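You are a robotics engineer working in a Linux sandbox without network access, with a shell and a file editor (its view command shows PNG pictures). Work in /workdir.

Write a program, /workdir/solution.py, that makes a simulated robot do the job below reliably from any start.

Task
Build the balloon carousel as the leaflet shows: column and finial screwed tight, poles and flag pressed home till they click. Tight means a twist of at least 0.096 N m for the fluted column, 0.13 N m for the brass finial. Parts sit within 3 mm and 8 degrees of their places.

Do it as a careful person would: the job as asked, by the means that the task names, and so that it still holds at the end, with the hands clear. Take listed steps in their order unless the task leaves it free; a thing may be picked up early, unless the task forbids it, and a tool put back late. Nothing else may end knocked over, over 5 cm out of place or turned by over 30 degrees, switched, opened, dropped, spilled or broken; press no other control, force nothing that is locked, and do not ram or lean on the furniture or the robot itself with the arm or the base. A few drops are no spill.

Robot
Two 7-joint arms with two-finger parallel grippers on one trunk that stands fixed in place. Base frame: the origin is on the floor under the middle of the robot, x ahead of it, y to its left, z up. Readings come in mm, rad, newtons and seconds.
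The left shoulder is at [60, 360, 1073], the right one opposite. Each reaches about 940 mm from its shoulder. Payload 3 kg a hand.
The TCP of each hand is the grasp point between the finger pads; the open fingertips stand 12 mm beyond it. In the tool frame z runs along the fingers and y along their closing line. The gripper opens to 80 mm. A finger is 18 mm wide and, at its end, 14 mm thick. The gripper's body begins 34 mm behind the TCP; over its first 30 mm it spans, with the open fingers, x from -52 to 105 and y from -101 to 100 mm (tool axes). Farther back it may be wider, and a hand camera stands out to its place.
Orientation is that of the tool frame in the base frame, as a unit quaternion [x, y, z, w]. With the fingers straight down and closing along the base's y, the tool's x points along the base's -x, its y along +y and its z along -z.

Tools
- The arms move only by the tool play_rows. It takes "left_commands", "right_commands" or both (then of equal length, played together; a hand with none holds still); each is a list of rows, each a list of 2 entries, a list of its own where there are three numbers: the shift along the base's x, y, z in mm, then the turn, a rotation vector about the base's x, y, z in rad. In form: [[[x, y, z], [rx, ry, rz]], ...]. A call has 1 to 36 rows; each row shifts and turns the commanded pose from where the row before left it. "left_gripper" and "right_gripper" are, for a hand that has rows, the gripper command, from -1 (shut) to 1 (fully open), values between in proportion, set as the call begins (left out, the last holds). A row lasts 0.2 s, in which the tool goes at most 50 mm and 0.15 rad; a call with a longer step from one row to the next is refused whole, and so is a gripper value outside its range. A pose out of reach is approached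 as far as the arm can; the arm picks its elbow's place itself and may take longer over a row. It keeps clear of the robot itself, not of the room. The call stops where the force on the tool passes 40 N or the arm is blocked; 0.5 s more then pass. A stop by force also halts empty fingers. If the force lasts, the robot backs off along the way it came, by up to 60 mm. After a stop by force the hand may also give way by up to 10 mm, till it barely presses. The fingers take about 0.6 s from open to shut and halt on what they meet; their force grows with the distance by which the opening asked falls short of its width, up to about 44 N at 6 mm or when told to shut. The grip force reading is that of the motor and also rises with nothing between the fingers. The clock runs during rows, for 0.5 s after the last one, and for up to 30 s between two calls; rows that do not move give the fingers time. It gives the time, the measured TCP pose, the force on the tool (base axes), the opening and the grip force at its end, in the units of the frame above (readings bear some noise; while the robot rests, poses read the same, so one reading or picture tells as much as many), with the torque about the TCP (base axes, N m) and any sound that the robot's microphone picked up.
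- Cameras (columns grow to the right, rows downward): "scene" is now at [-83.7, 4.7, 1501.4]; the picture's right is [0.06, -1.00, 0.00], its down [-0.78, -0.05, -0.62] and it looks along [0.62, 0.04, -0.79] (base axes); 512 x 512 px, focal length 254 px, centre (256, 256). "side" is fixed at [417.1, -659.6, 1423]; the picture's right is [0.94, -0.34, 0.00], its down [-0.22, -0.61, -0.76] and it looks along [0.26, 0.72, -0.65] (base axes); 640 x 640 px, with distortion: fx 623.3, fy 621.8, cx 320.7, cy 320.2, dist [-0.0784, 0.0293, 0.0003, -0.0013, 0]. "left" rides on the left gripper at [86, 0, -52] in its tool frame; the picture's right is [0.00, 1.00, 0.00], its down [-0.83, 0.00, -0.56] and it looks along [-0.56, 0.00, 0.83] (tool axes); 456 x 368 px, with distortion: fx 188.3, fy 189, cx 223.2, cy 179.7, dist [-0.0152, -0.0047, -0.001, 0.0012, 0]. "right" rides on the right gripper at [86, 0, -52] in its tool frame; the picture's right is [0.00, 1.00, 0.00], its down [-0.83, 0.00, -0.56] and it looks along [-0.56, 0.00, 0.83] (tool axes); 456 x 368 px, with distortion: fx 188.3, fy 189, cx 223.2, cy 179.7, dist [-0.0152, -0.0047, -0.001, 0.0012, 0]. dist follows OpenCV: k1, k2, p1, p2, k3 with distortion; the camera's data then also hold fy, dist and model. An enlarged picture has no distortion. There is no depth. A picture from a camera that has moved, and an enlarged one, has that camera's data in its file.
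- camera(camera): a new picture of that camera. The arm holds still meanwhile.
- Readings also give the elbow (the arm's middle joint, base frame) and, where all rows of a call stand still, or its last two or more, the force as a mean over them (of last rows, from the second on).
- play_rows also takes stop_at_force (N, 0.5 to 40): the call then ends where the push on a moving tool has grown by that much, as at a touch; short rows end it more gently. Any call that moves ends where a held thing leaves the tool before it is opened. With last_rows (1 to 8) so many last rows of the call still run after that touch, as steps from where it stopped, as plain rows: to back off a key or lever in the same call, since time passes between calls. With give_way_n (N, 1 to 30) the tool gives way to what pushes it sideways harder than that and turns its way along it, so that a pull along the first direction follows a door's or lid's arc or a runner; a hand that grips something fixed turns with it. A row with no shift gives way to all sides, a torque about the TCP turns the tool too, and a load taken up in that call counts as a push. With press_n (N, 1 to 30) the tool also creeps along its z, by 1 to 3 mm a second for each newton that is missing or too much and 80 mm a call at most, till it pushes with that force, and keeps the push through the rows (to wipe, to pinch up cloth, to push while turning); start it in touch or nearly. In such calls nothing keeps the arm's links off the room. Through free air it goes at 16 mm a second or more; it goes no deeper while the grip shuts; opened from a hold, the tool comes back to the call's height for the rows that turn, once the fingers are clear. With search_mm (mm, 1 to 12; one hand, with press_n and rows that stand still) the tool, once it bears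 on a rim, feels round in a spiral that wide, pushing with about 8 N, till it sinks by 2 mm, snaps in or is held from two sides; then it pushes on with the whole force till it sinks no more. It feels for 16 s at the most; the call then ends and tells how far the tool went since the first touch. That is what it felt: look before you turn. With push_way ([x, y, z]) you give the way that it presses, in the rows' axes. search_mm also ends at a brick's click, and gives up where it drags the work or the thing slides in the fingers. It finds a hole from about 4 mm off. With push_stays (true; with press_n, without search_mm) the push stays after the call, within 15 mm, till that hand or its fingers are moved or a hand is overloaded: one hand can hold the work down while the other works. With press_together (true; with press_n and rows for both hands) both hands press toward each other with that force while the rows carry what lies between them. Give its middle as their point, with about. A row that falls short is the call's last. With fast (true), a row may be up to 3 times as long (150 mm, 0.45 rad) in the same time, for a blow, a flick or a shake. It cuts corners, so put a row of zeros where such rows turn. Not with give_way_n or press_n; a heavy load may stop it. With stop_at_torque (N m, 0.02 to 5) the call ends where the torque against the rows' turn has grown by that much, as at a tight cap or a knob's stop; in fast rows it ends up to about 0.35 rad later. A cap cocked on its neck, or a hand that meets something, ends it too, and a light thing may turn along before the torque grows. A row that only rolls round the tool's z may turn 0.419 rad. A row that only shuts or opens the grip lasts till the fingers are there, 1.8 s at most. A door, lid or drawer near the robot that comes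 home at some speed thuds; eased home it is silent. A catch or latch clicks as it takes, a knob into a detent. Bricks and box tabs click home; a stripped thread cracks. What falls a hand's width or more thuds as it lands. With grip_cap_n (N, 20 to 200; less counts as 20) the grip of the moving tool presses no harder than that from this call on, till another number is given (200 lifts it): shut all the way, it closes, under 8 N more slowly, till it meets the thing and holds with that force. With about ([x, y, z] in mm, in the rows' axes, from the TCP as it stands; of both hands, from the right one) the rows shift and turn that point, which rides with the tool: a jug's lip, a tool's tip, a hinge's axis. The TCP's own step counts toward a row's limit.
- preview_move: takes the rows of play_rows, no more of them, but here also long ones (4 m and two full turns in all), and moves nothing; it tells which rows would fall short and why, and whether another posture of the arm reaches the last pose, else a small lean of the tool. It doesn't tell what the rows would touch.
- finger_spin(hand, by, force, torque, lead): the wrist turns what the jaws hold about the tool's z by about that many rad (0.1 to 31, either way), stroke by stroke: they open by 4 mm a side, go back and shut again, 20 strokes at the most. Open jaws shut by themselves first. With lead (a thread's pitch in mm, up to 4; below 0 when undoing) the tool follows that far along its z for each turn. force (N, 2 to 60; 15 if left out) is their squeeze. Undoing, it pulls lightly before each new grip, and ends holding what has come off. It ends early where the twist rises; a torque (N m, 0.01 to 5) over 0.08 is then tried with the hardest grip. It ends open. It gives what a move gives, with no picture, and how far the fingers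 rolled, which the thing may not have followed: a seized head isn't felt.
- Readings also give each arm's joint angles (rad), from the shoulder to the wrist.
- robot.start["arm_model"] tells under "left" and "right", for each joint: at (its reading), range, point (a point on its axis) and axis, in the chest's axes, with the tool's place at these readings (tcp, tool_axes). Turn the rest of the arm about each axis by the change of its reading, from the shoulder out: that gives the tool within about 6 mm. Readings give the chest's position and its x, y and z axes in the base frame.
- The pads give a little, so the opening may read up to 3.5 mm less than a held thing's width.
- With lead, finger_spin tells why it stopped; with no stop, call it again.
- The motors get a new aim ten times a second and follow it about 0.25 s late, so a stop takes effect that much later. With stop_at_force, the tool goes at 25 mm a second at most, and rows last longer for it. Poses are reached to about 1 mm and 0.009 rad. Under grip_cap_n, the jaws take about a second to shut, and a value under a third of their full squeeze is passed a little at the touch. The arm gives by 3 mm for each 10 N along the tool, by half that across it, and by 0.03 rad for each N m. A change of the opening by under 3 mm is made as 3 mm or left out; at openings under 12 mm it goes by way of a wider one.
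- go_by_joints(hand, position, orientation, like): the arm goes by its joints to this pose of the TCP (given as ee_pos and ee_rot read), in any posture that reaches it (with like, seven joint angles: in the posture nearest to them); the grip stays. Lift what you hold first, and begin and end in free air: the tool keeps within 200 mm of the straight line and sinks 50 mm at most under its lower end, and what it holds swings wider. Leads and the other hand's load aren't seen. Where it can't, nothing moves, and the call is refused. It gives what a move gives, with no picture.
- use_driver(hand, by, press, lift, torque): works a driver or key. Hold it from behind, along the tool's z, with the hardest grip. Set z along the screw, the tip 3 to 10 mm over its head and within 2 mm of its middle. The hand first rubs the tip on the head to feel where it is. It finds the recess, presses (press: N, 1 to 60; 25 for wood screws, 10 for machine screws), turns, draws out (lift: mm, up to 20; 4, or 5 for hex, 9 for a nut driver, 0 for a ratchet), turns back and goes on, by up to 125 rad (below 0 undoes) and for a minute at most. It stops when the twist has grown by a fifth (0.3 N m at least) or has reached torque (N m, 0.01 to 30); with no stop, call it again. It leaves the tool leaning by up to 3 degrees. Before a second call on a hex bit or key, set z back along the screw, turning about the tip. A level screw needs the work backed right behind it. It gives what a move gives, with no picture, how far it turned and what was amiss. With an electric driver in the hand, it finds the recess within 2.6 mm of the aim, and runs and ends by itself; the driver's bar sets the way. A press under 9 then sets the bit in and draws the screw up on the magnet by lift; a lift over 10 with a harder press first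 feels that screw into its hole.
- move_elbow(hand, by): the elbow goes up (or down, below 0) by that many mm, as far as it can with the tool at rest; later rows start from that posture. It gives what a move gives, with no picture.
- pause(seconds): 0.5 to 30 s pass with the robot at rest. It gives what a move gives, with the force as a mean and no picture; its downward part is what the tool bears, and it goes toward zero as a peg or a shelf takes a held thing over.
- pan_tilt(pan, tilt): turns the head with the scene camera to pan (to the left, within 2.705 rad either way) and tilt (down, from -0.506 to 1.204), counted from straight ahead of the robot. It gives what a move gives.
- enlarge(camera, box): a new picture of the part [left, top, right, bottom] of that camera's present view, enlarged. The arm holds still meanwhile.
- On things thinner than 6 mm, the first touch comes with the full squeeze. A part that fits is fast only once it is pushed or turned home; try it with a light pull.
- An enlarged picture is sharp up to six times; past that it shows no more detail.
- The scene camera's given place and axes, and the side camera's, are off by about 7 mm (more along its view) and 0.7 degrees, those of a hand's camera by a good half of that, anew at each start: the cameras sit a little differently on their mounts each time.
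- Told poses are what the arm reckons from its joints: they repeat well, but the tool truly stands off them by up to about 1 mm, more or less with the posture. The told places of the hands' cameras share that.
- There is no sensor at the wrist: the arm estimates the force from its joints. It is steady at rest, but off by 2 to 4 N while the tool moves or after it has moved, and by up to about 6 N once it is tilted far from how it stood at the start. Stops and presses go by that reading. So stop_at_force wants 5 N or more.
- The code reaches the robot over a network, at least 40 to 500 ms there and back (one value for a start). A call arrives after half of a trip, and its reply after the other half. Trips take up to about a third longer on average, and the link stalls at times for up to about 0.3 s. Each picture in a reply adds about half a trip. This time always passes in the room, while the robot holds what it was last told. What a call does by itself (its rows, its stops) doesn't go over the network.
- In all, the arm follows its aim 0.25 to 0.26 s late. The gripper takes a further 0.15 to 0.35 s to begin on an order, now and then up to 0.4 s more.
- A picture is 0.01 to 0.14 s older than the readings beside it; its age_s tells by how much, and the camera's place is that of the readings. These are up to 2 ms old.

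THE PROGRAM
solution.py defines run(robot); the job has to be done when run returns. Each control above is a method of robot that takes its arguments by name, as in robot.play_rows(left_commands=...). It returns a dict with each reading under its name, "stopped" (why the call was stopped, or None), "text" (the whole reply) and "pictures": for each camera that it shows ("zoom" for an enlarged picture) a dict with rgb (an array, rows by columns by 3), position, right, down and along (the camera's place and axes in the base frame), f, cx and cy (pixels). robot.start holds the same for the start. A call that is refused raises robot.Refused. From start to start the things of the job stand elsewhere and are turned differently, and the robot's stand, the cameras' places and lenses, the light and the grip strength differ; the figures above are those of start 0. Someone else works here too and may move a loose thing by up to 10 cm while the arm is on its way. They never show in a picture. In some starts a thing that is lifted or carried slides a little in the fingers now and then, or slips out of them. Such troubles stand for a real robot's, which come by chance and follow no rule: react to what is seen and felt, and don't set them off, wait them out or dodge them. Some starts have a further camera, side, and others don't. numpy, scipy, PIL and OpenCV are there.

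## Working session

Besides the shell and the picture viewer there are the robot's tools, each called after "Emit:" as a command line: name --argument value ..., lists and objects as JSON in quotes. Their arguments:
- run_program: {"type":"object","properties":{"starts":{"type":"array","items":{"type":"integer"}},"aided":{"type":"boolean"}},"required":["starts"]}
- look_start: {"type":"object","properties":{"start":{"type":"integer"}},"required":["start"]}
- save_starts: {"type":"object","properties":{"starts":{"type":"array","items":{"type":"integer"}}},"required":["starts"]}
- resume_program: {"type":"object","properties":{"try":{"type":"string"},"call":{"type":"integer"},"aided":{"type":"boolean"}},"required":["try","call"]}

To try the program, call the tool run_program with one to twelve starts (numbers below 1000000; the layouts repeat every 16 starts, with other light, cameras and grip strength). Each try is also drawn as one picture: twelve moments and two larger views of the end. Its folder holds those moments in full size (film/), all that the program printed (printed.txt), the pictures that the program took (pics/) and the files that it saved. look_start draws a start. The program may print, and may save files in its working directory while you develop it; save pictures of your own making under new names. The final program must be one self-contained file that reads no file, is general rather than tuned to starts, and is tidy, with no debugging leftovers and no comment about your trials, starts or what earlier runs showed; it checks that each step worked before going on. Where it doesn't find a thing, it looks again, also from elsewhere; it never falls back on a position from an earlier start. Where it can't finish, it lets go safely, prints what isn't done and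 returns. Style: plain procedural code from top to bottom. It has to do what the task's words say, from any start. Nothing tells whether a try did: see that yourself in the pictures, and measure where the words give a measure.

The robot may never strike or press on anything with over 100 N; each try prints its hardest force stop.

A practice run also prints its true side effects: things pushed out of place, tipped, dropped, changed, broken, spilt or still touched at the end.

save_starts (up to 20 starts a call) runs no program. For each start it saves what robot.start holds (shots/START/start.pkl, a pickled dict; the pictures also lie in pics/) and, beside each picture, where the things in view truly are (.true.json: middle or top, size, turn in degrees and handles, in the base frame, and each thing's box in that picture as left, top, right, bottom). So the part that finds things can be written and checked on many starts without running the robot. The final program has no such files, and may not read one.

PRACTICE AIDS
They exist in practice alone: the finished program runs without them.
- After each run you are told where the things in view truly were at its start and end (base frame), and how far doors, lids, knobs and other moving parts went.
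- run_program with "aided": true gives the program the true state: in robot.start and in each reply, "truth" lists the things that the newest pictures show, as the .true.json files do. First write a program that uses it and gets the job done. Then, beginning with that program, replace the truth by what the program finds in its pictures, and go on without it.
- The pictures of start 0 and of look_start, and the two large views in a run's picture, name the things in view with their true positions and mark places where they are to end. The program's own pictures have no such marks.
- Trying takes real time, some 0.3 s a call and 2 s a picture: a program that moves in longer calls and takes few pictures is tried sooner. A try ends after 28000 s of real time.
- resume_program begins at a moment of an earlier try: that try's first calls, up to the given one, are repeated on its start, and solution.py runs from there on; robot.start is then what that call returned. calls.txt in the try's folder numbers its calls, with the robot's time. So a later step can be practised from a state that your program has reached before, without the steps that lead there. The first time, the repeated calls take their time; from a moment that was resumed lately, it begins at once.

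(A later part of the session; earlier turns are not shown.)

```bash
cd /workdir && ls src dev runs | head -100 && wc -l src/*.py && cat src/a_head.py src/b_parts.py
```

```text
dev:
cal1.py
data.py
kin0.py
lib0.py
mont.py
t_survey.py
vt.py

runs:
002_start0
003_start0
004_start0
005_start10
006_start10
007_start10
008_start10
009_start10
010_start10
011_start10
012_start10
013_start0
014_start16
014_start17
014_start18
014_start19
014_start20
014_start21
014_start22
014_start23
014_start24
014_start25
014_start26
014_start27
015_start28
015_start29
015_start30
015_start31

src:
a_head.py
b_parts.py
c_vision.py
d_find.py
   89 src/a_head.py
  104 src/b_parts.py
  289 src/c_vision.py
  232 src/d_find.py
  714 total
"""Build the balloon carousel with two arms.

Lengths are in mm and angles in rad. A pose is a pair (place, axes), the axes
being the columns of a rotation matrix. A part's own frame has its origin at
its foot and its z along its axis.
"""
import cv2
import numpy as np
from scipy import ndimage
from scipy.optimize import least_squares
from scipy.spatial.transform import Rotation

HANDS = ("left", "right")
UP = np.array([0.0, 0.0, 1.0])
LEVEL = np.eye(3)
FINGERS_DOWN = np.diag([-1.0, 1.0, -1.0])
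CAMERA_AT = np.array([86.3, 0.0, -52.0])
CAMERA_AXES = np.array([[0.0, -0.8269, -0.5623], [1.0, 0.0, 0.0], [0.0, -0.5623, 0.8269]])

state = {}  # the latest readings, and all that is known about the arms and the room
things = {}  # the poses of the parts by name


# ---------------------------------------------------------------- geometry

def turn(vector):
    """Rotation matrices of rotation vectors."""
    vector = np.asarray(vector, float)
    return Rotation.from_rotvec(vector.reshape(-1, 3)).as_matrix().reshape(vector.shape[:-1] + (3, 3))


def turn_vector(axes):
    """Rotation vectors of rotation matrices."""
    return Rotation.from_matrix(axes.reshape(-1, 3, 3)).as_rotvec().reshape(axes.shape[:-2] + (3,))


def about(axis, angle):
    """Rotation matrices about x, y or z (0, 1, 2)."""
    return turn(np.multiply.outer(angle, LEVEL[axis]))


def unit(vector):
    return vector / np.maximum(np.linalg.norm(vector, axis=-1, keepdims=True), 1e-9)


def place_points(pose, points):
    """Points given in a pose's frame, in the outer frame; the pose may be many poses."""
    return points @ np.swapaxes(pose[1], -1, -2) + pose[0][..., None, :]


def compose(outer, inner):
    return outer[0] + (outer[1] @ inner[0][..., None])[..., 0], outer[1] @ inner[1]


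def invert(pose):
    back = np.swapaxes(pose[1], -1, -2)
    return -(back @ pose[0][..., None])[..., 0], back


def raised(pose, height):
    return pose[0] + height * UP, pose[1]


def heading(axes):
    """The direction of a frame's x, seen from above."""
    return np.arctan2(axes[..., 1, 0], axes[..., 0, 0])


def tilt(axes):
    """The angle between a frame's z and the vertical."""
    return np.arccos(np.clip(axes[..., 2, 2], -1, 1))


def wrap(angle, period=2 * np.pi):
    return (angle + period / 2) % period - period / 2


def ring(radius, height, count, centre=(0, 0)):
    angle = (np.arange(count) + 0.5) * 2 * np.pi / count
    return np.stack([centre[0] + radius * np.cos(angle), centre[1] + radius * np.sin(angle),
                     np.full(count, float(height))], 1)


def on_axis(low, high, count):
    return np.outer(np.linspace(low, high, count), UP)


def grid(*ranges):
    return np.stack(np.meshgrid(*ranges, indexing="ij"), -1).reshape(-1, len(ranges))


# ---------------------------------------------------------------- the parts

BASE_TOP = 42.0
SOCKETS = np.array([[46.0, 0, 0], [0, 46.0, 0], [-46.0, 0, 0], [0, -46.0, 0]])
PENNANT = np.array([[1.2, 0, 23.0], [20.0, 0, 29.0], [1.2, 0, 35.0]])
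BULB = np.concatenate([ring(9, 27, 6), ring(11, 35, 8), ring(7, 42, 6), ring(5, 34, 5)])

# profile: the outline as (radius, height, whether that corner shows as a line)
# circles: lines on flat faces as (x, y, height, radius, the way the face looks)
# marks:   (colour, points that show it, the share of them that should)
# key:     the middle and the radius of the patch that shows the first mark's colour
SHAPES = {
    "base": dict(
        profile=[(0, 0, 0), (68, 0, 0), (68, 3, 0), (63, 4, 0), (63, 34, 0), (65, 34, 0), (65, 42, 1), (4, 42, 0),
                 (4, 52.8, 0), (2.8, 54, 0), (0, 54, 0)],
        circles=[(x, y, 42.4, r, 1) for x, y, _ in SOCKETS for r in (7.4, 3.3)],
        marks=[("mahogany", np.concatenate([ring(26, 42, 12), ring(59, 42, 16)]), 0.6),
               ("brass", np.concatenate([ring(5.4, 42.4, 4, at) for at in SOCKETS]), 0.5)],
        key=((0, 0, 42), 55)),
    "column": dict(
        profile=[(0, 0, 0), (11.5, 0, 0), (11.5, 3, 0), (12, 3, 1), (12, 5.5, 1), (11.5, 5.5, 0), (11.5, 96.5, 0),
                 (12, 96.5, 1), (12, 99, 1), (11.5, 99, 0), (11.5, 102, 0), (3, 102, 1), (3, 138, 0), (2, 139, 0),
                 (0, 139, 0)],
        circles=[],
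        marks=[("brass", on_axis(108, 136, 8), 0.7), ("cream", on_axis(12, 75, 10), 0.7)],
        key=((0, 0, 120), 4)),
    "pole": dict(
        profile=[(0, 0, 0), (2, 0, 0), (3, 1.5, 0), (3, 11, 0), (6, 11, 0), (6.5, 12, 0), (6.5, 30, 0), (5.5, 31, 0),
                 (3, 31, 0), (3, 119, 0), (1.5, 122, 0), (0, 122, 0)],
        circles=[],
        marks=[("brass", np.concatenate([ring(4, 16, 4), ring(4, 26, 4)]), 0.7), ("brass", on_axis(36, 75, 8), 0.7),
               ("brass", on_axis(80, 119, 8), 0.7)],
        key=((0, 0, 21), 6)),
    "balloon": dict(
        profile=[(0, 0, 0), (6.2, 0, 0), (7.5, 9, 1), (5.5, 9, 0), (5.5, 13, 1), (12.5, 26, 0), (15.5, 34, 0),
                 (15, 40, 0), (11, 47, 0), (5, 50, 0), (0, 50, 0)],
        circles=[(0, 0, 50, 3.6, 1), (0, 0, 0, 4.2, -1)],
        marks=[("own", BULB, 0.3), ("cream", BULB, 0.2)],
        key=((0, 0, 35), 12)),
    "canopy": dict(
        profile=[(0, 0, 0), (60, 0, 0), (60, 14, 0), (59, 15, 0), (40, 15, 0), (12, 26, 0), (12, 38, 1), (0, 38, 0)],
        circles=[(x, y, 16, r, 1) for x, y, _ in SOCKETS for r in (6.9, 4)] + [(0, 0, 38, 4, 1)],
        marks=[("red", ring(56, 15, 24), 0.7), ("cream", ring(30, 19, 23), 0.25),
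               ("brass", np.concatenate([ring(5.5, 16, 4, at) for at in SOCKETS]), 0.4)],
        key=((0, 0, 15), 55)),
    "finial": dict(
        profile=[(0, 0, 0), (10, 0, 0), (12.4, 3, 0), (12.4, 13, 0), (10.5, 18, 0), (5, 21, 0), (2, 21, 0), (2, 28, 0),
                 (1.2, 29, 0), (0, 29, 0)],
        circles=[(0, 0, 0, 3.6, -1)],
        marks=[("brass", np.concatenate([ring(9, 5, 6), ring(9, 13, 6), on_axis(8, 26, 4)]), 0.75)],
        key=((0, 0, 10), 10)),
    "flag": dict(
        profile=[(0, 0, 0), (7, 0, 1), (7, 10, 0), (2.5, 14, 0), (1.2, 14, 0), (1.2, 36, 0), (0, 36, 0)],
        circles=[(0, 0, 0, 3.2, -1)],
        marks=[("teal", np.array([[4, 0, 26.5], [4, 0, 31.5], [8, 0, 29.0], [12, 0, 29.0]]), 0.6),
               ("cream", np.concatenate([ring(4, 3, 3), ring(4, 8, 3)]), 0.6), ("brass", on_axis(17, 22, 3), 0.2)],
        key=((7.5, 0, 29), 4)),
}
COLOURS = ("red", "blue", "yellow", "green")
POLES = tuple(f"pole {number}" for number in (1, 2, 3, 4))
BALLOONS = tuple(f"balloon {colour}" for colour in COLOURS)


def kind_of(name):
    return name.split()[0]


def length_of(kind):
    return SHAPES[kind]["profile"][-1][1]


def radius_of(kind):
    return max(corner[0] for corner in SHAPES[kind]["profile"])


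def make_balls(kind):
    """A part as balls (x, y, z, radius) in its own frame."""
    if kind in ("base", "canopy"):
        levels = {"base": [(64, 4), (61, 20), (61, 38), (52, 38), (42, 38), (30, 38), (16, 38), (0.1, 50)],
                  "canopy": [(56, 4), (56, 11), (47, 12), (37, 12), (27, 16), (17, 20), (8, 27), (8, 34)]}[kind]
        centres = np.concatenate([ring(r, z, max(1, int(2 * np.pi * r / 7))) for r, z in levels])
        return np.column_stack([centres, np.full(len(centres), 4.0)])
    chain = {"column": [(z, 12) for z in range(12, 91, 6)] + [(z, 3) for z in range(103, 137, 3)],
             "pole": [(z, 3) for z in range(3, 120, 4)] + [(z, 6.5) for z in (17, 21, 25)],
             "balloon": [(7, 7), (15, 7), (24, 10.5), (34.5, 15.5)],
             "finial": [(10, 11), (27, 2)],
             "flag": [(7, 7)] + [(z, 1.5) for z in range(16, 36, 3)]}[kind]
    balls = [(0, 0, z, r) for z, r in chain]
    if kind in ("column", "finial"):
        for height in {"column": (3, 99), "finial": (5, 11)}[kind]:
            balls += [(*centre, 3) for centre in ring(9.2, height, 10)]
    if kind == "flag":
        balls += [(x, 0, z, 1.5) for x, z in ((5, 26), (5, 32), (9, 27), (9, 31), (13, 29), (18, 29))]
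    return np.array(balls, float)


BALLS = {kind: make_balls(kind) for kind in SHAPES}


def balls_at(kind, pose):
    centres = place_points(pose, BALLS[kind][:, :3])
    return np.concatenate([centres, np.broadcast_to(BALLS[kind][:, 3:], centres.shape[:-1] + (1,))], -1)
```

```bash
cd /workdir && cat src/c_vision.py
```

```text
# ---------------------------------------------------------------- pictures

def make_view(hand, picture, opening):
    """A picture with its camera's pose and the pose of the tool that carries the camera."""
    axes = turn(turn_vector(np.stack([picture["right"], picture["down"], picture["along"]], 1)))
    told = (np.array(picture["position"], float), axes)
    return dict(hand=hand, rgb=picture["rgb"], f=picture["f"], told=told, opening=opening,
                centre=np.array([picture["cx"], picture["cy"]]) - 0.5,
                tool=compose(told, invert((CAMERA_AT, CAMERA_AXES))))


def camera_pose(view, offset=None):
    """Where the camera truly is: its told pose, corrected by how it sits on its mount."""
    offset = state["offset"][view["hand"]] if offset is None else offset
    return compose(view["told"], (offset[:3], turn(offset[3:])))


def project(view, points, offset=None):
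    """Pixels and depths of points."""
    eye, axes = camera_pose(view, offset)
    seen = (points - eye) @ axes
    depth = np.maximum(seen[..., 2], 1.0)
    return seen[..., :2] / depth[..., None] * view["f"] + view["centre"], depth


def in_frame(view, pixels, border=3):
    height, width = view["rgb"].shape[:2]
    return ((pixels > border) & (pixels < [width - 1 - border, height - 1 - border])).all(-1)


def lookup(image, pixels):
    """Values at the nearest pixels."""
    column = np.clip(np.rint(pixels[..., 0]), 0, image.shape[1] - 1).astype(int)
    row = np.clip(np.rint(pixels[..., 1]), 0, image.shape[0] - 1).astype(int)
    return image[row, column]


def balance_white(views):
    """The table is grey and fills most of these pictures: its colour gives the camera's cast."""
    pixels = np.concatenate([view["rgb"][::4, ::4].reshape(-1, 3) for view in views]) + 1.0
    chroma = np.log(pixels[:, [0, 2]] / pixels[:, [1]])
    counts, reds, blues = np.histogram2d(*chroma.T, bins=100, range=[(-0.5, 0.5)] * 2)
    counts = ndimage.gaussian_filter(counts, 1.2)
    peaks = np.argwhere((counts == ndimage.maximum_filter(counts, 5)) & (counts > 0.35 * counts.max()))
    red, blue = peaks[np.argmax(peaks[:, 1] - peaks[:, 0])]  # walls and paper are warmer than the table
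    grey = np.linalg.norm(chroma - [reds[red] + 0.005, blues[blue] + 0.005], axis=1) < 0.04
    return np.median(pixels[grey], 0)


def balanced(view, blur):
    return cv2.GaussianBlur((view["rgb"] / state["white"][view["hand"]]).astype(np.float32), (0, 0), blur)


def colour_mask(view, colour):
    """The pixels of a view that have a named colour."""
    if "colours" not in view:
        hue, strength, light = cv2.split(cv2.cvtColor(balanced(view, 0.7), cv2.COLOR_RGB2HSV))
        hue = (hue + 60) % 360 - 60

        def having(low, high, least, most=1.1):
            return (hue > low) & (hue < high) & (strength > least) & (strength < most)

        view["colours"] = dict(
            table=(strength < 0.05) & (light > 0.3), cream=having(15, 75, 0.055, 0.3) & (light > 0.35),
            red=having(-16, 5, 0.3), mahogany=having(5, 18, 0.2), wood=having(27, 36, 0.4, 0.68),
            brass=having(24, 52, 0.58) | having(37, 52, 0.48), yellow=having(38, 52, 0.47),
            green=having(108, 150, 0.22), teal=having(160, 198, 0.2), blue=having(207, 236, 0.25))
    return view["colours"][colour]


def gradients(view):
    """Slopes of the picture's three colours along its rows and columns, in units of its grain."""
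    if "slopes" not in view:
        image = np.log(balanced(view, 1.0) + 0.2)
        slopes = [cv2.Sobel(image, cv2.CV_32F, *order, ksize=3) / 8 for order in ((1, 0), (0, 1))]
        grain = np.percentile(np.sqrt((slopes[0] ** 2 + slopes[1] ** 2).sum(2)), 30)
        view["slopes"] = [slope / (0.012 + 2 * grain) for slope in slopes]
    return view["slopes"]


def edge_strength(right, down, normal):
    """How much of an edge with this normal the slopes show."""
    across = right * normal[..., :1] + down * normal[..., 1:]
    along = right * normal[..., 1:] - down * normal[..., :1]
    return np.maximum(np.sqrt((across ** 2).sum(-1)) - 1.2 * np.sqrt((along ** 2).sum(-1)), 0)


def edge_maps(view):
    """For each pixel and twelve directions, how surely an edge runs there."""
    if "edges" not in view:
        right, down = gradients(view)
        xx, xy, yy = (right * right).sum(2), (right * down).sum(2), (down * down).sum(2)
        maps = []
        for angle in np.arange(12) * np.pi / 12:
            c, s = float(np.cos(angle)), float(np.sin(angle))
            across = np.abs(c * c * xx + 2 * c * s * xy + s * s * yy)
            strength = np.maximum(np.sqrt(across) - 1.5 * np.sqrt(np.abs(xx + yy - across)), 0)
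            maps.append((255 * strength / (strength + 1)).astype(np.uint8))
        view["edges"] = np.stack(maps, 2)
    return view["edges"]


# ---------------------------------------------------------------- what a part looks like

def outline(kind, eye, spacing):
    """Points and directions of the lines that a part shows to an eye, all in the part's frame."""
    shape = SHAPES[kind]
    radius, height, drawn = np.array(shape["profile"], float).T
    step_r, step_z = np.diff(radius), np.diff(height)
    distance, bearing = np.hypot(eye[0], eye[1]), np.arctan2(eye[1], eye[0])
    points, ways = [], []

    def add_line(start, end):
        count = int(round(np.linalg.norm(end - start) / spacing))
        share = (np.arange(count)[:, None] + 0.5) / max(count, 1)
        points.append(start + share * (end - start))
        ways.append(np.tile(unit(end - start), (count, 1)))

    def add_circle(x, y, z, r, keep):
        rim = ring(r, z, max(12, int(2 * np.pi * r / min(spacing, 0.6 * r))))
        rim = rim[keep(rim[:, :2] @ eye[:2] / r)]
        points.append(rim + [x, y, 0])
        ways.append(np.cross(UP, rim) / r)

    def faces_eye(i, toward):
        return step_z[i] * (toward - radius[i]) - step_r[i] * (eye[2] - height[i]) > 0

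    for i in range(1, len(radius) - 1):
        convex = step_r[i - 1] * step_z[i] - step_z[i - 1] * step_r[i] > 0

        def shows(toward):
            lower, upper = faces_eye(i - 1, toward), faces_eye(i, toward)
            return ((lower != upper) & convex) | (lower & upper & bool(drawn[i]))

        add_circle(0, 0, height[i], radius[i], shows)
        if step_z[i] > 0:
            cosine = (radius[i] + step_r[i] / step_z[i] * (eye[2] - height[i])) / max(distance, 1e-6)
            for side in (-1, 1) if abs(cosine) < 1 else ():
                angle = bearing + side * np.arccos(cosine)
                out = np.array([np.cos(angle), np.sin(angle), 0])
                add_line(radius[i] * out + height[i] * UP, radius[i + 1] * out + height[i + 1] * UP)
    for x, y, z, r, way in shape["circles"]:
        if way * (eye[2] - z) > 0.25 * np.linalg.norm(eye):
            add_circle(x, y, z, r, lambda toward: np.ones(len(toward), bool))
    if kind == "flag":
        add_line(PENNANT[0], PENNANT[1])
        add_line(PENNANT[1], PENNANT[2])
    points, ways = np.concatenate(points), np.concatenate(ways)
    free = ~behind_solid(kind, eye, points, -0.3)
    return points[free], ways[free]


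def behind_solid(kind, eye, points, margin):
    """Which points a part hides from an eye, all in the part's frame."""
    radius, height, _ = np.array(SHAPES[kind]["profile"][1:-1], float).T
    rays = eye - points
    flat = np.maximum((rays[:, :2] ** 2).sum(1), 1e-6)
    nearest = -(points[:, :2] * rays[:, :2]).sum(1) / flat
    half = (radius.max() + 1) / np.sqrt(flat)
    ends = np.sort((np.array([0, height[-1]]) - points[:, 2:]) / (rays[:, 2:] + 1e-9), 1)
    first = np.clip(np.maximum(nearest - half, ends[:, 0]), 0.6 / np.linalg.norm(rays, axis=1), 1)
    last = np.clip(np.minimum(nearest + half, ends[:, 1]), first, 1)
    shares = np.concatenate([np.linspace(first, last, 20, axis=1), np.clip(nearest, first, last)[:, None]], 1)
    path = points[:, None] + shares[..., None] * rays[:, None]
    limit = np.interp(path[..., 2], height + 1e-6 * np.arange(len(height)), radius, left=-9, right=-9)
    return (np.hypot(path[..., 0], path[..., 1]) < limit + margin).any(1)


def hand_boxes(opening):
    """The hand as boxes in the tool frame, each as its lowest and its highest corner."""
    gap = opening / 2
    boxes = [((-9, gap, -10), (9, gap + 14, 12)), ((-10.5, gap + 3, -34), (10.5, gap + 27, -10))]
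    boxes += [((a[0], -b[1], a[2]), (b[0], -a[1], b[2])) for a, b in boxes]
    boxes += [((-20, -102, -60), (20, 102, -34)), ((-31, -102, -100), (31, 102, -52)),
              ((-53, -30, -84), (-20, 30, -45)), ((20, -9, -92), (90, 9, -58)), ((76, -14, -82), (114, 14, -44))]
    return np.array(boxes, float)


def behind_fingers(tool, opening, eye, points):
    """Which points the hand hides from its own camera."""
    start, rays = (eye - tool[0]) @ tool[1], (points - eye) @ tool[1]
    boxes = hand_boxes(opening)[:5] + [[-1, -0.8, -1], [1, 0.8, 1]]
    shares = (boxes - start) / (rays[..., None, None, :] + 1e-9)
    enter, leave = shares.min(-2).max(-1), shares.max(-2).min(-1)
    return ((enter < leave) & (enter < 1) & (leave > 0)).any(-1)


def visible(view, points, skip=()):
    """Which points neither the hand, a board nor another known part hides."""
    eye = camera_pose(view)[0]
    free = ~behind_fingers(view["tool"], view["opening"], eye, points) & (points[:, 2] > ground(points) - 2)
    rays = unit(points - eye)
    for name, (place, axes) in things.items():
        kind = kind_of(name)
        middle = place + axes[:, 2] * length_of(kind) / 2 - eye
        bound = np.hypot(length_of(kind) / 2, radius_of(kind))
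        near = free & (middle @ middle - (rays @ middle) ** 2 < bound ** 2)
        if name not in skip and near.any():
            margin = -0.3 if kind in ("base", "canopy") else 0.5
            free[near] = ~behind_solid(kind, (eye - place) @ axes, (points[near] - place) @ axes, margin)
    return free


def seen_edges(view, kind, pose, skip):
    """The edges that a part at a pose would show in a view: points, pixels, normals and pixels per mm."""
    eye = (camera_pose(view)[0] - pose[0]) @ pose[1]
    spacing = {"base": 2.5, "canopy": 2.5, "column": 1.6, "pole": 1.5, "balloon": 1.1}.get(kind, 0.7)
    points, ways = outline(kind, eye, spacing)
    points, ways = place_points(pose, points), ways @ pose[1].T
    pixels, depth = project(view, points)
    along = unit(project(view, points + 0.1 * ways)[0] - pixels)
    keep = in_frame(view, pixels)
    keep[keep] = visible(view, points[keep], skip)
    return points[keep], pixels[keep], along[keep][:, ::-1] * [1, -1], view["f"] / depth[keep]


def match_edges(view, kind, pose, skip, reach):
    """Each expected edge point with the nearest edge in the picture, looked for within a reach."""
    points, pixels, normals, scale = seen_edges(view, kind, pose, skip)
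    if len(points) < 8:
        return None
    span = max(2.0, reach * float(scale.mean()))
    steps = np.arange(-int(span) - 2, int(span) + 3)
    spots = (pixels[:, None] + steps[:, None] * normals[:, None]).astype(np.float32)
    right, down = [cv2.remap(slope, spots, None, cv2.INTER_LINEAR) for slope in gradients(view)]
    strength = edge_strength(right, down, normals[:, None])
    before, at, after = strength[:, :-2], strength[:, 1:-1], strength[:, 2:]
    sure = at ** 2 / (at ** 2 + 1) * ((at >= before) & (at > after))
    best = (np.arange(len(points)), (sure * np.sqrt(at) ** 0.5 * np.exp(-(steps[1:-1] / span) ** 2)).argmax(1))
    bend = np.minimum(before[best] - 2 * at[best] + after[best], -1e-6)
    miss = steps[1:-1][best[1]] + np.clip((before[best] - after[best]) / (2 * bend), -0.5, 0.5)
    return dict(view=view, points=points, normals=normals, scale=scale, sure=sure[best], miss=miss / scale,
                aim=(pixels * normals).sum(1) + miss, grain=np.hypot(0.5 / scale, 0.15))


def slide(views, kind, pose, skip, ways, reach):
    """Shift a pose along two directions to where its edges best meet the pictures'; also tell how well they do."""
    step = reach / 14
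    shifts = grid(*[np.arange(-14, 15) * step] * 2) @ ways
    total, count = np.zeros(len(shifts)), 20
    for view in views:
        points, _, normals, scale = seen_edges(view, kind, pose, skip)
        if len(points) >= 8:
            size = 2 * int(0.5 * step * scale.mean()) + 1
            maps = cv2.dilate(edge_maps(view), np.ones((size, size), np.uint8))
            layer = np.rint(np.arctan2(normals[:, 1], normals[:, 0]) * 12 / np.pi).astype(int) % 12
            pixels = np.clip(np.rint(project(view, points + shifts[:, None])[0]), 0, np.array(maps.shape[1::-1]) - 1)
            total += maps[pixels[..., 1].astype(int), pixels[..., 0].astype(int), layer].sum(1) / 255
            count += len(points)
    total = total / count - 0.02 * np.linalg.norm(shifts, axis=1) / reach
    return (pose[0] + shifts[total.argmax()], pose[1]), total.max()


def fit(views, kind, pose, skip, spread, frame=LEVEL, reaches=(2.5, 1.5, 1.0, 0.6, 0.4)):
    """Fit a part's edges to the pictures' edges.

    The spread tells how far the pose may shift along and turn about the axes of a frame. Returns the pose and the
    share of its edges that the pictures bear out.
    """
    middle = np.array(SHAPES[kind]["key"][0]) * UP
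    place, axes = pose[0] + pose[1] @ middle, pose[1]
    stiffness = np.diag(1 / np.asarray(spread, float) ** 2)
    moved, support = np.zeros(6), 0.0
    for reach in reaches:
        found = [match_edges(view, kind, (place - axes @ middle, axes), skip, reach) for view in views]
        found = [match for match in found if match]
        if not found:
            return pose, 0.0
        slopes = []
        for match in found:
            eye, camera = camera_pose(match["view"])
            seen = (match["points"] - eye) @ camera
            normal = match["normals"]
            pull = np.column_stack([normal, -(normal * seen[:, :2]).sum(1) / seen[:, 2]]) @ camera.T
            slopes.append(np.concatenate([pull @ frame, np.cross(match["points"] - place, pull) @ frame], 1))
        slopes = np.concatenate(slopes)
        miss, sure, grain = [np.concatenate([match[key] for match in found]) for key in ("miss", "sure", "grain")]
        change = np.zeros(6)
        for width in (0.8 * reach, 0.5 * reach, 0.3 * reach, 0.3 * reach):
            left = miss - slopes @ change
            weight = sure / (1 + left ** 2 / (width ** 2 + grain ** 2)) ** 2 / grain ** 2 * 25 * len(found) / len(miss)
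            change = np.linalg.solve((slopes.T * weight) @ slopes + stiffness,
                                     (slopes.T * weight) @ miss - stiffness @ moved)
        support = float(np.mean(sure * np.exp(-((miss - slopes @ change) / (2.5 * grain)) ** 2)))
        moved += change
        place, axes = place + frame @ change[:3], turn(frame @ change[3:]) @ axes
    return (place - axes @ middle, axes), support
```

```bash
cd /workdir && cat src/d_find.py; cat dev/t_survey.py dev/vt.py dev/data.py
```

```text
# ---------------------------------------------------------------- the room

CELL = 4.0
MAP_X, MAP_Y = np.arange(400, 1040, CELL), np.arange(-640, 720, CELL)


def on_map(layer, points):
    return lookup(layer, (points[..., 1::-1] - [MAP_Y[0], MAP_X[0]]) / CELL)


def ground(points):
    """The height of the table, or of a board on it, under points."""
    return state["table"] + on_map(state["boards"], points)


def share_seen(views, colour, points, blur=0.0):
    """Of the views that show each point, the share in which it has a colour; and how many do show it."""
    hits, seen = np.zeros(points.shape[:-1]), np.zeros(points.shape[:-1])
    for view in views:
        pixels, depth = project(view, points)
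        inside = in_frame(view, pixels)
        if inside.any():
            if "open" not in view:
                view["open"] = open_pixels(view)
            inside &= lookup(view["open"], pixels)
            size = max(0.3, blur * view["f"] / float(np.median(depth[inside]))) if inside.any() else 1
            mask = cv2.GaussianBlur(colour_mask(view, colour).astype(np.float32), (0, 0), size)
            hits += lookup(mask, pixels) * inside
            seen += inside
    return hits / (seen + 0.3), seen


def open_pixels(view):
    """The pixels of a view that the hand itself leaves free."""
    mask = np.ones(view["rgb"].shape[:2], np.uint8)
    for low, high in hand_boxes(view["opening"])[:4] + [[-2], [2]]:
        corners = project(view, place_points(view["tool"], grid(*zip(low, high))))[0]
        cv2.fillConvexPoly(mask, cv2.convexHull(np.rint(corners).astype(np.int32)), 0)
    return mask > 0


def map_room(views):
    """Find the table's front edge, the wall at its left end, the leaflets and the low things on it."""
    shape = (len(MAP_X), len(MAP_Y))
    cells = grid(MAP_X, MAP_Y, [state["table"]]).reshape(shape + (3,))
    bare, seen = share_seen(views, "table", cells)
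    top = ndimage.binary_opening(bare > 0.55, np.ones((5, 5)))
    labels = ndimage.label(top)[0]
    top = labels == 1 + np.bincount(labels[top]) [1:].argmax()
    front = MAP_X[int(np.median(top.argmax(0)[top.any(0)]))]
    wall = MAP_Y[-1 - int(np.median(top[:, ::-1].argmax(1)[top.any(1)]))]
    within = (cells[..., 0] > front) & (cells[..., 1] < wall)

    paper = ndimage.binary_closing(share_seen(views, "cream", cells)[0] > 0.5, np.ones((3, 3)))
    paper = ndimage.binary_opening(paper & within & (bare < 0.15), np.ones((3, 9)))
    paper &= cells[..., 0] > front + 250
    paper = ndimage.binary_propagation(paper & (cells[..., 0] > 950), mask=ndimage.binary_dilation(paper, iterations=3))
    near = ndimage.median_filter(np.where(paper.any(0), paper.argmax(0) + 3, len(MAP_X) - 1), 15)
    back = MAP_X[np.minimum(near, len(MAP_X) - 1)] - CELL
    lean = np.array([np.sin(0.5), 0, np.cos(0.5)])
    feet = np.column_stack([back, MAP_Y, np.full(len(back), state["table"])])[(back < 1000) & (MAP_Y < wall)]
    sheet = (feet[::3, None] + np.arange(4, 330, 14)[:, None] * lean + [6, 0, -3]).reshape(-1, 3)

    wood = share_seen(views, "wood", cells + 16 * UP)[0]
    boards = ndimage.binary_opening(ndimage.binary_closing((wood > 0.35) & within, np.ones((5, 5))), np.ones((5, 5)))
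    low = ndimage.binary_opening(within & (seen > 0) & (bare < 0.1) & (cells[..., 0] < back), np.ones((3, 3)))
    for name, pose in things.items():
        taken = np.linalg.norm(cells[..., :2] - pose[0][:2], axis=-1) < radius_of(kind_of(name)) + 25
        low &= ~taken if kind_of(name) in ("base", "canopy") else True
    state.update(front=front, wall=wall, back=back, boards=16.0 * boards, low=low | boards,
                 sheet=np.column_stack([sheet, np.full(len(sheet), 9.0)]))


# ---------------------------------------------------------------- finding parts

def colour_score(views, name, pose, blur=1.0):
    """How well the pictures show a part's colours at a pose, or at many; 1 is enough."""
    marks = SHAPES[kind_of(name)]["marks"]
    score = 1.0
    for colour, points, enough in marks:
        share = share_seen(views, colour.replace("own", name.split()[-1]), place_points(pose, points), blur)[0]
        score = score * (share.mean(-1) / enough) ** (1 / len(marks))
    return score


def inside_others(points, skip):
    """Which points lie within a known part."""
    inside = np.zeros(points.shape[:-1], bool)
    for name, (place, axes) in things.items():
        if name not in skip:
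            radius, height, _ = np.array(SHAPES[kind_of(name)]["profile"][1:-1], float).T
            local = (points - place) @ axes
            margin = 0 if kind_of(name) in ("base", "canopy") else 3
            inside |= np.hypot(local[..., 0], local[..., 1]) < margin + np.interp(
                local[..., 2], height + 1e-6 * np.arange(len(height)), radius, left=-9, right=-9)
    return inside


def attitudes(kind, count, dice):
    """Ways in which a part may stand, lie or lean, drawn at random."""
    if kind == "base":
        lean = np.zeros(count)
    elif kind == "canopy":
        lean = dice.uniform(0, 0.6, count) * (dice.random(count) < 0.3)
    else:
        way = dice.random(count)
        lean = np.where(way < 0.1, 0, np.where(way < 0.7, dice.normal(1.57, 0.08, count), dice.uniform(0, 2, count)))
    spin = dice.uniform(0, 2 * np.pi, count)
    if kind == "flag":
        spin = np.where(lean > 1.3, dice.choice([-1.3, 1.3], count) + dice.normal(0, 0.2, count), spin)
    return about(2, dice.uniform(0, 2 * np.pi, count)) @ about(1, lean) @ about(2, spin)


def guesses(views, name, spots):
    """Likely poses of a part by its colours, the best first; its key patch is sought among the given spots."""
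    kind = kind_of(name)
    key, size = np.array(SHAPES[kind]["key"][0], float), SHAPES[kind]["key"][1]
    colour, _, enough = SHAPES[kind]["marks"][0]
    spots = spots[share_seen(views, colour.replace("own", name.split()[-1]), spots, 0.5 * size)[0] > 0.55 * enough]
    spots = spots[~inside_others(spots, [name])]
    if not len(spots):
        return []
    dice = np.random.default_rng(len(spots))
    count = 30000 if kind in ("pole", "column") else 6000
    keys, axes = spots[dice.integers(len(spots), size=count)], attitudes(kind, count, dice)
    long = length_of(kind) > 100
    for jitter in (4, 3, 2, 1.5, 1, 0):
        pose = (keys - axes @ key, axes)
        score = colour_score(views, name, pose, 0.8 + 0.4 * jitter)
        core = place_points(pose, on_axis(0.3 * length_of(kind), 0.9 * length_of(kind), 4))
        score *= 1 - inside_others(core, [name]).mean(-1)
        best = []
        while len(best) < 12 and score.max() > 0:
            best.append(score.argmax())
            same = np.linalg.norm(keys - keys[best[-1]], axis=1) < max(14, size)
            if long:
                same = (np.linalg.norm(np.cross(keys - keys[best[-1]], axes[best[-1], :, 2]), axis=1) < 14) \
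                    & (axes[:, :, 2] @ axes[best[-1], :, 2] > 0.9)
            score[same] = -np.abs(score[same])
        if not jitter or not best:
            return [(pose[0][i], axes[i]) for i in best if -score[i] > 0.55]
        best = np.repeat(best, 250)
        shake = dice.normal(size=(len(best), 7)) * dice.random((len(best), 1)) * jitter
        shake[::250] = 0
        keys = keys[best] + shake[:, :3] + axes[best, :, 2] * shake[:, 6:] * (3 if long else 0)
        swing = {"base": [0, 0, 0.08], "canopy": [0.015, 0.015, 0.08], "flag": [0.08] * 3}.get(kind, [0.015] * 3)
        axes = turn(shake[:, 3:6] * swing) @ axes[best]


def views_of(views, place):
    return [view for view in views if in_frame(view, project(view, place)[0], 12)]


def settle_pose(views, name, guess):
    """The best fitting pose near a guess, with the share of its edges that the pictures bear out."""
    kind, skip = kind_of(name), [name]
    key = np.array(SHAPES[kind]["key"][0], float)
    middle = guess[0] + guess[1] @ key
    views = views_of(views, middle)
    free = [4, 4, 4, 0.15, 0.15, 0.15]
    tries = [guess[1]]
    if kind in ("balloon", "finial"):
        lying = about(2, np.arange(12) * np.pi / 6) @ about(1, 1.35 if kind == "balloon" else 1.57)
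        tries = [LEVEL, *lying, *about(2, np.arange(6) * np.pi / 3) @ about(1, 0.7)]
    elif tilt(guess[1]) < 0.25:
        tries = [about(2, heading(guess[1]))] + ([] if kind == "base" else tries)
    options = []
    for axes in tries:
        pose, score = slide(views, kind, (middle - axes @ key, axes), skip, LEVEL[:2], 5)
        if not options and tilt(axes) < 0.01:
            pose = slide(views, kind, pose, skip, LEVEL[::2], 10)[0]
            pose, support = fit(views, kind, pose, skip, [4, 4, 4, 0.003, 0.003, 0.15])
            if support > 0.5 or kind == "base":
                return pose, support
            score = 1
        options.append((score, pose))
    options.sort(key=lambda option: -option[0])
    return max((fit(views, kind, pose, skip, free, reaches=(3, 2.5, 2, 1.5, 1, 0.6)) for _, pose in options[:4]),
               key=lambda result: result[1])


def search(views, name, spots):
    """The poses at which the pictures show a part, the surest first, each with how sure it is."""
    found = []
    for guess in guesses(views, name, spots)[:5]:
        pose, support = settle_pose(views, name, guess)
        found.append((pose, support * min(1.0, float(colour_score(views, name, pose)))))
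        if found[-1][1] > 0.45:
            break
    return sorted(found, key=lambda option: -option[1])


def table_spots(step, top=60):
    """Places over the table where a part's key patch may be."""
    spots = grid(np.arange(state["front"], 1000, step), np.arange(-560, state["wall"] + 10, step),
                 state["table"] + np.arange(5, top, 1.5 * step))
    back = np.interp(spots[:, 1], MAP_Y, state["back"]) + 0.55 * (spots[:, 2] - state["table"])
    return spots[spots[:, 0] < back]


def calibrate(views):
    """Find how each hand's camera sits on its mount, from views of the base from many sides."""
    for reach in (None, 1.0, 0.5):
        matches = []
        for view in views:
            pose = things["base"]
            if reach is None:
                pose = slide([view], "base", pose, ["base"], LEVEL[:2], 16)[0]
            pose, support = fit([view], "base", pose, ["base"], [5, 5, 5, 0.02, 0.02, 0.05],
                                reaches=(3, 2, 1, 0.6) if reach is None else (reach, reach))
            match = match_edges(view, "base", pose, ["base"], 0.6)
            if support > 0.3:
                matches.append(dict(match, points=(match["points"] - pose[0]) @ pose[1]))

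        def misses(values):
            pose = (values[:3], about(2, values[3]))
            parts = [values[4:] / np.tile([6, 6, 6, 0.01, 0.01, 0.01], 2)]
            for match in matches:
                offset = values[4:].reshape(2, 6)[HANDS.index(match["view"]["hand"])]
                pixels = project(match["view"], place_points(pose, match["points"]), offset)[0]
                miss = ((pixels * match["normals"]).sum(1) - match["aim"]) / match["scale"]
                parts.append(match["sure"] * miss / match["grain"])
            return np.concatenate(parts)

        start = np.r_[things["base"][0], heading(things["base"][1]), state["offset"]["left"], state["offset"]["right"]]
        best = least_squares(misses, start, loss="soft_l1", f_scale=2.0,
                             x_scale=[1, 1, 1, 0.01] + [1, 1, 1, 0.004, 0.004, 0.004] * 2).x
        things["base"] = (best[:3], about(2, best[3]))
        state.update(table=best[2], offset=dict(left=best[4:10], right=best[10:]))
    return [match["view"] for match in matches]
exec(open('/workdir/dev/vt.py').read())
TN={'base':'carousel base','canopy':'striped canopy','column':'fluted column','pole':'brass pole','balloon':'little balloon','finial':'brass finial','flag':'little flag'}
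def err(T,name,pose):
    k=kind_of(name); c=pose[0]+pose[1][:,2]*length_of(k)/2
    if k=='flag': c=c+pose[1][:,0]*6.5
    t=min([t for t in T if t['name']==TN[k]],key=lambda t:np.linalg.norm(t['centre']-c))
    return c-t['centre'],t
ims=[]
for s in map(int,sys.argv[1:]):
    L,T,st=survey_log(s); t0=time.time()
    V=[make_view(e['hand'],e['pic'],80) for e in L[2:]]
    things.clear()
    state.update(offset={h:np.zeros(6) for h in HANDS},table=0,boards=np.zeros((len(MAP_X),len(MAP_Y))))
    state['white']={h:balance_white([v for v in V if v['hand']==h]) for h in HANDS}
    f=search(V,'base',grid(np.arange(500,950,10),np.arange(-400,450,10),np.arange(640,860,15)))
    things['base']=f[0][0]; b0=f[0][1]
    used=calibrate(views_of(V,things['base'][0]+42*UP))
    print(s,'base',round(b0,2),err(T,'base',things['base'])[0],len(used),np.r_[state['offset']['left'][:3],state['offset']['right'][:3]],round(time.time()-t0,1))
    map_room(V)
    print('  front',state['front'],'wall',state['wall'],'back',state['back'].min())
    for name in ('canopy',)+BALLOONS+('column',)+POLES+('finial','flag'):
        t0=time.time()
        f=search(V,name,table_spots(4,150 if name=='column' else 64))
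        if not f: print('  NONE',name); continue
        things[name]=f[0][0]; e,t=err(T,name,f[0][0])
        tl=np.degrees(tilt(f[0][0][1]))
        if np.abs(e).max()>3.5 or abs(tl-t['tilt'])>6 or f[0][1]<0.45 or len(f)>1 or len(sys.argv)<4: print('  ',name,e,'tilt',round(tl),t['tilt'],[round(x[1],2) for x in f],round(time.time()-t0,1))
    cells=grid(MAP_X,MAP_Y,[state['table']]).reshape(len(MAP_X),len(MAP_Y),3)
    im=np.zeros(cells.shape); im[...,0]=state['boards']*12; im[...,1]=share_seen(V,'table',cells)[0]*200; im[...,2]=state['low']*255
    im[((state['back']-400)/4).astype(int),np.arange(len(MAP_Y))]=255; im[int((state['front']-400)/4)]=255; im[:,int((state['wall']+640)/4)]=255
    ims.append(im)
sheet(ims,4,'/tmp/m1.png',1.3)
import sys,pickle,time; sys.path.insert(0,'/workdir/dev')
from data import *
import glob
for f in sorted(glob.glob('/workdir/src/[a-y]_*.py')): exec(compile(open(f).read(),f,'exec'))
np.set_printoptions(suppress=True,linewidth=200,precision=2)
if 'ground' not in globals():
    def ground(p): return np.full(len(p),720.)
state.update(offset={h:np.zeros(6) for h in HANDS},white={h:np.array([135.,135,135]) for h in HANDS},table=720.)
def draw(view,items,scale=2,skip=()):
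    im=cv2.resize(view['rgb'],None,fx=scale,fy=scale,interpolation=cv2.INTER_CUBIC).copy()
    for it in items:
        kind,pose=it[:2]
        P,u,n,k=seen_edges(view,kind,pose,skip or tuple(it[2:]))
        for x,y in (u+.5)*scale-.5: cv2.circle(im,(int(round(x)),int(round(y))),0 if scale<2 else 1,(0,255,255),-1)
    return im
def logview(run,name):
    for e in pickle.load(open(f'/workdir/runs/{run}/log.pkl','rb')):
        if e['name']==name:
            v=make_view(e['hand'],e['pic'],e['read'][e['hand']+'_opening']); v['read']=e['read']; return v
def toolpose(r,h): return np.array(r[h+'_ee_pos']),Rotation.from_quat(r[h+'_ee_rot']).as_matrix()
import pickle,glob,numpy as np
def survey_log(s):
    L=pickle.load(open(glob.glob(f'/workdir/runs/01[45]_start{s}/log.pkl')[0],'rb'))
    import json
    th={}
    for f in sorted(glob.glob(f'/workdir/shots/{s%16}/pics/*.true.json')):
        for t in json.load(open(f))['things']: th[(t['name'],round(t['centre'][0]/8),round(t['centre'][1]/8))]=t
    out=list(th.values())
    for t in L[-1]['things']:
        if all(np.linalg.norm(np.array(t['centre'])-o['centre'])>4 for o in out): out.append(t)
    return L[:-1],out,L[-1]['start']
def sheet(ims,cols,path,scale=1):
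    import cv2
    h=max(i.shape[0] for i in ims); w=max(i.shape[1] for i in ims)
    M=np.zeros((h*((len(ims)+cols-1)//cols),w*cols,3),np.uint8)
    for k,i in enumerate(ims):
        if i.ndim==2: i=np.stack([i]*3,-1)
        M[k//cols*h:k//cols*h+i.shape[0],k%cols*w:k%cols*w+i.shape[1]]=np.clip(i,0,255)
    if scale!=1: M=cv2.resize(M,None,fx=scale,fy=scale,interpolation=cv2.INTER_AREA if scale<1 else cv2.INTER_CUBIC)
    cv2.imwrite(path,M[...,::-1])
```

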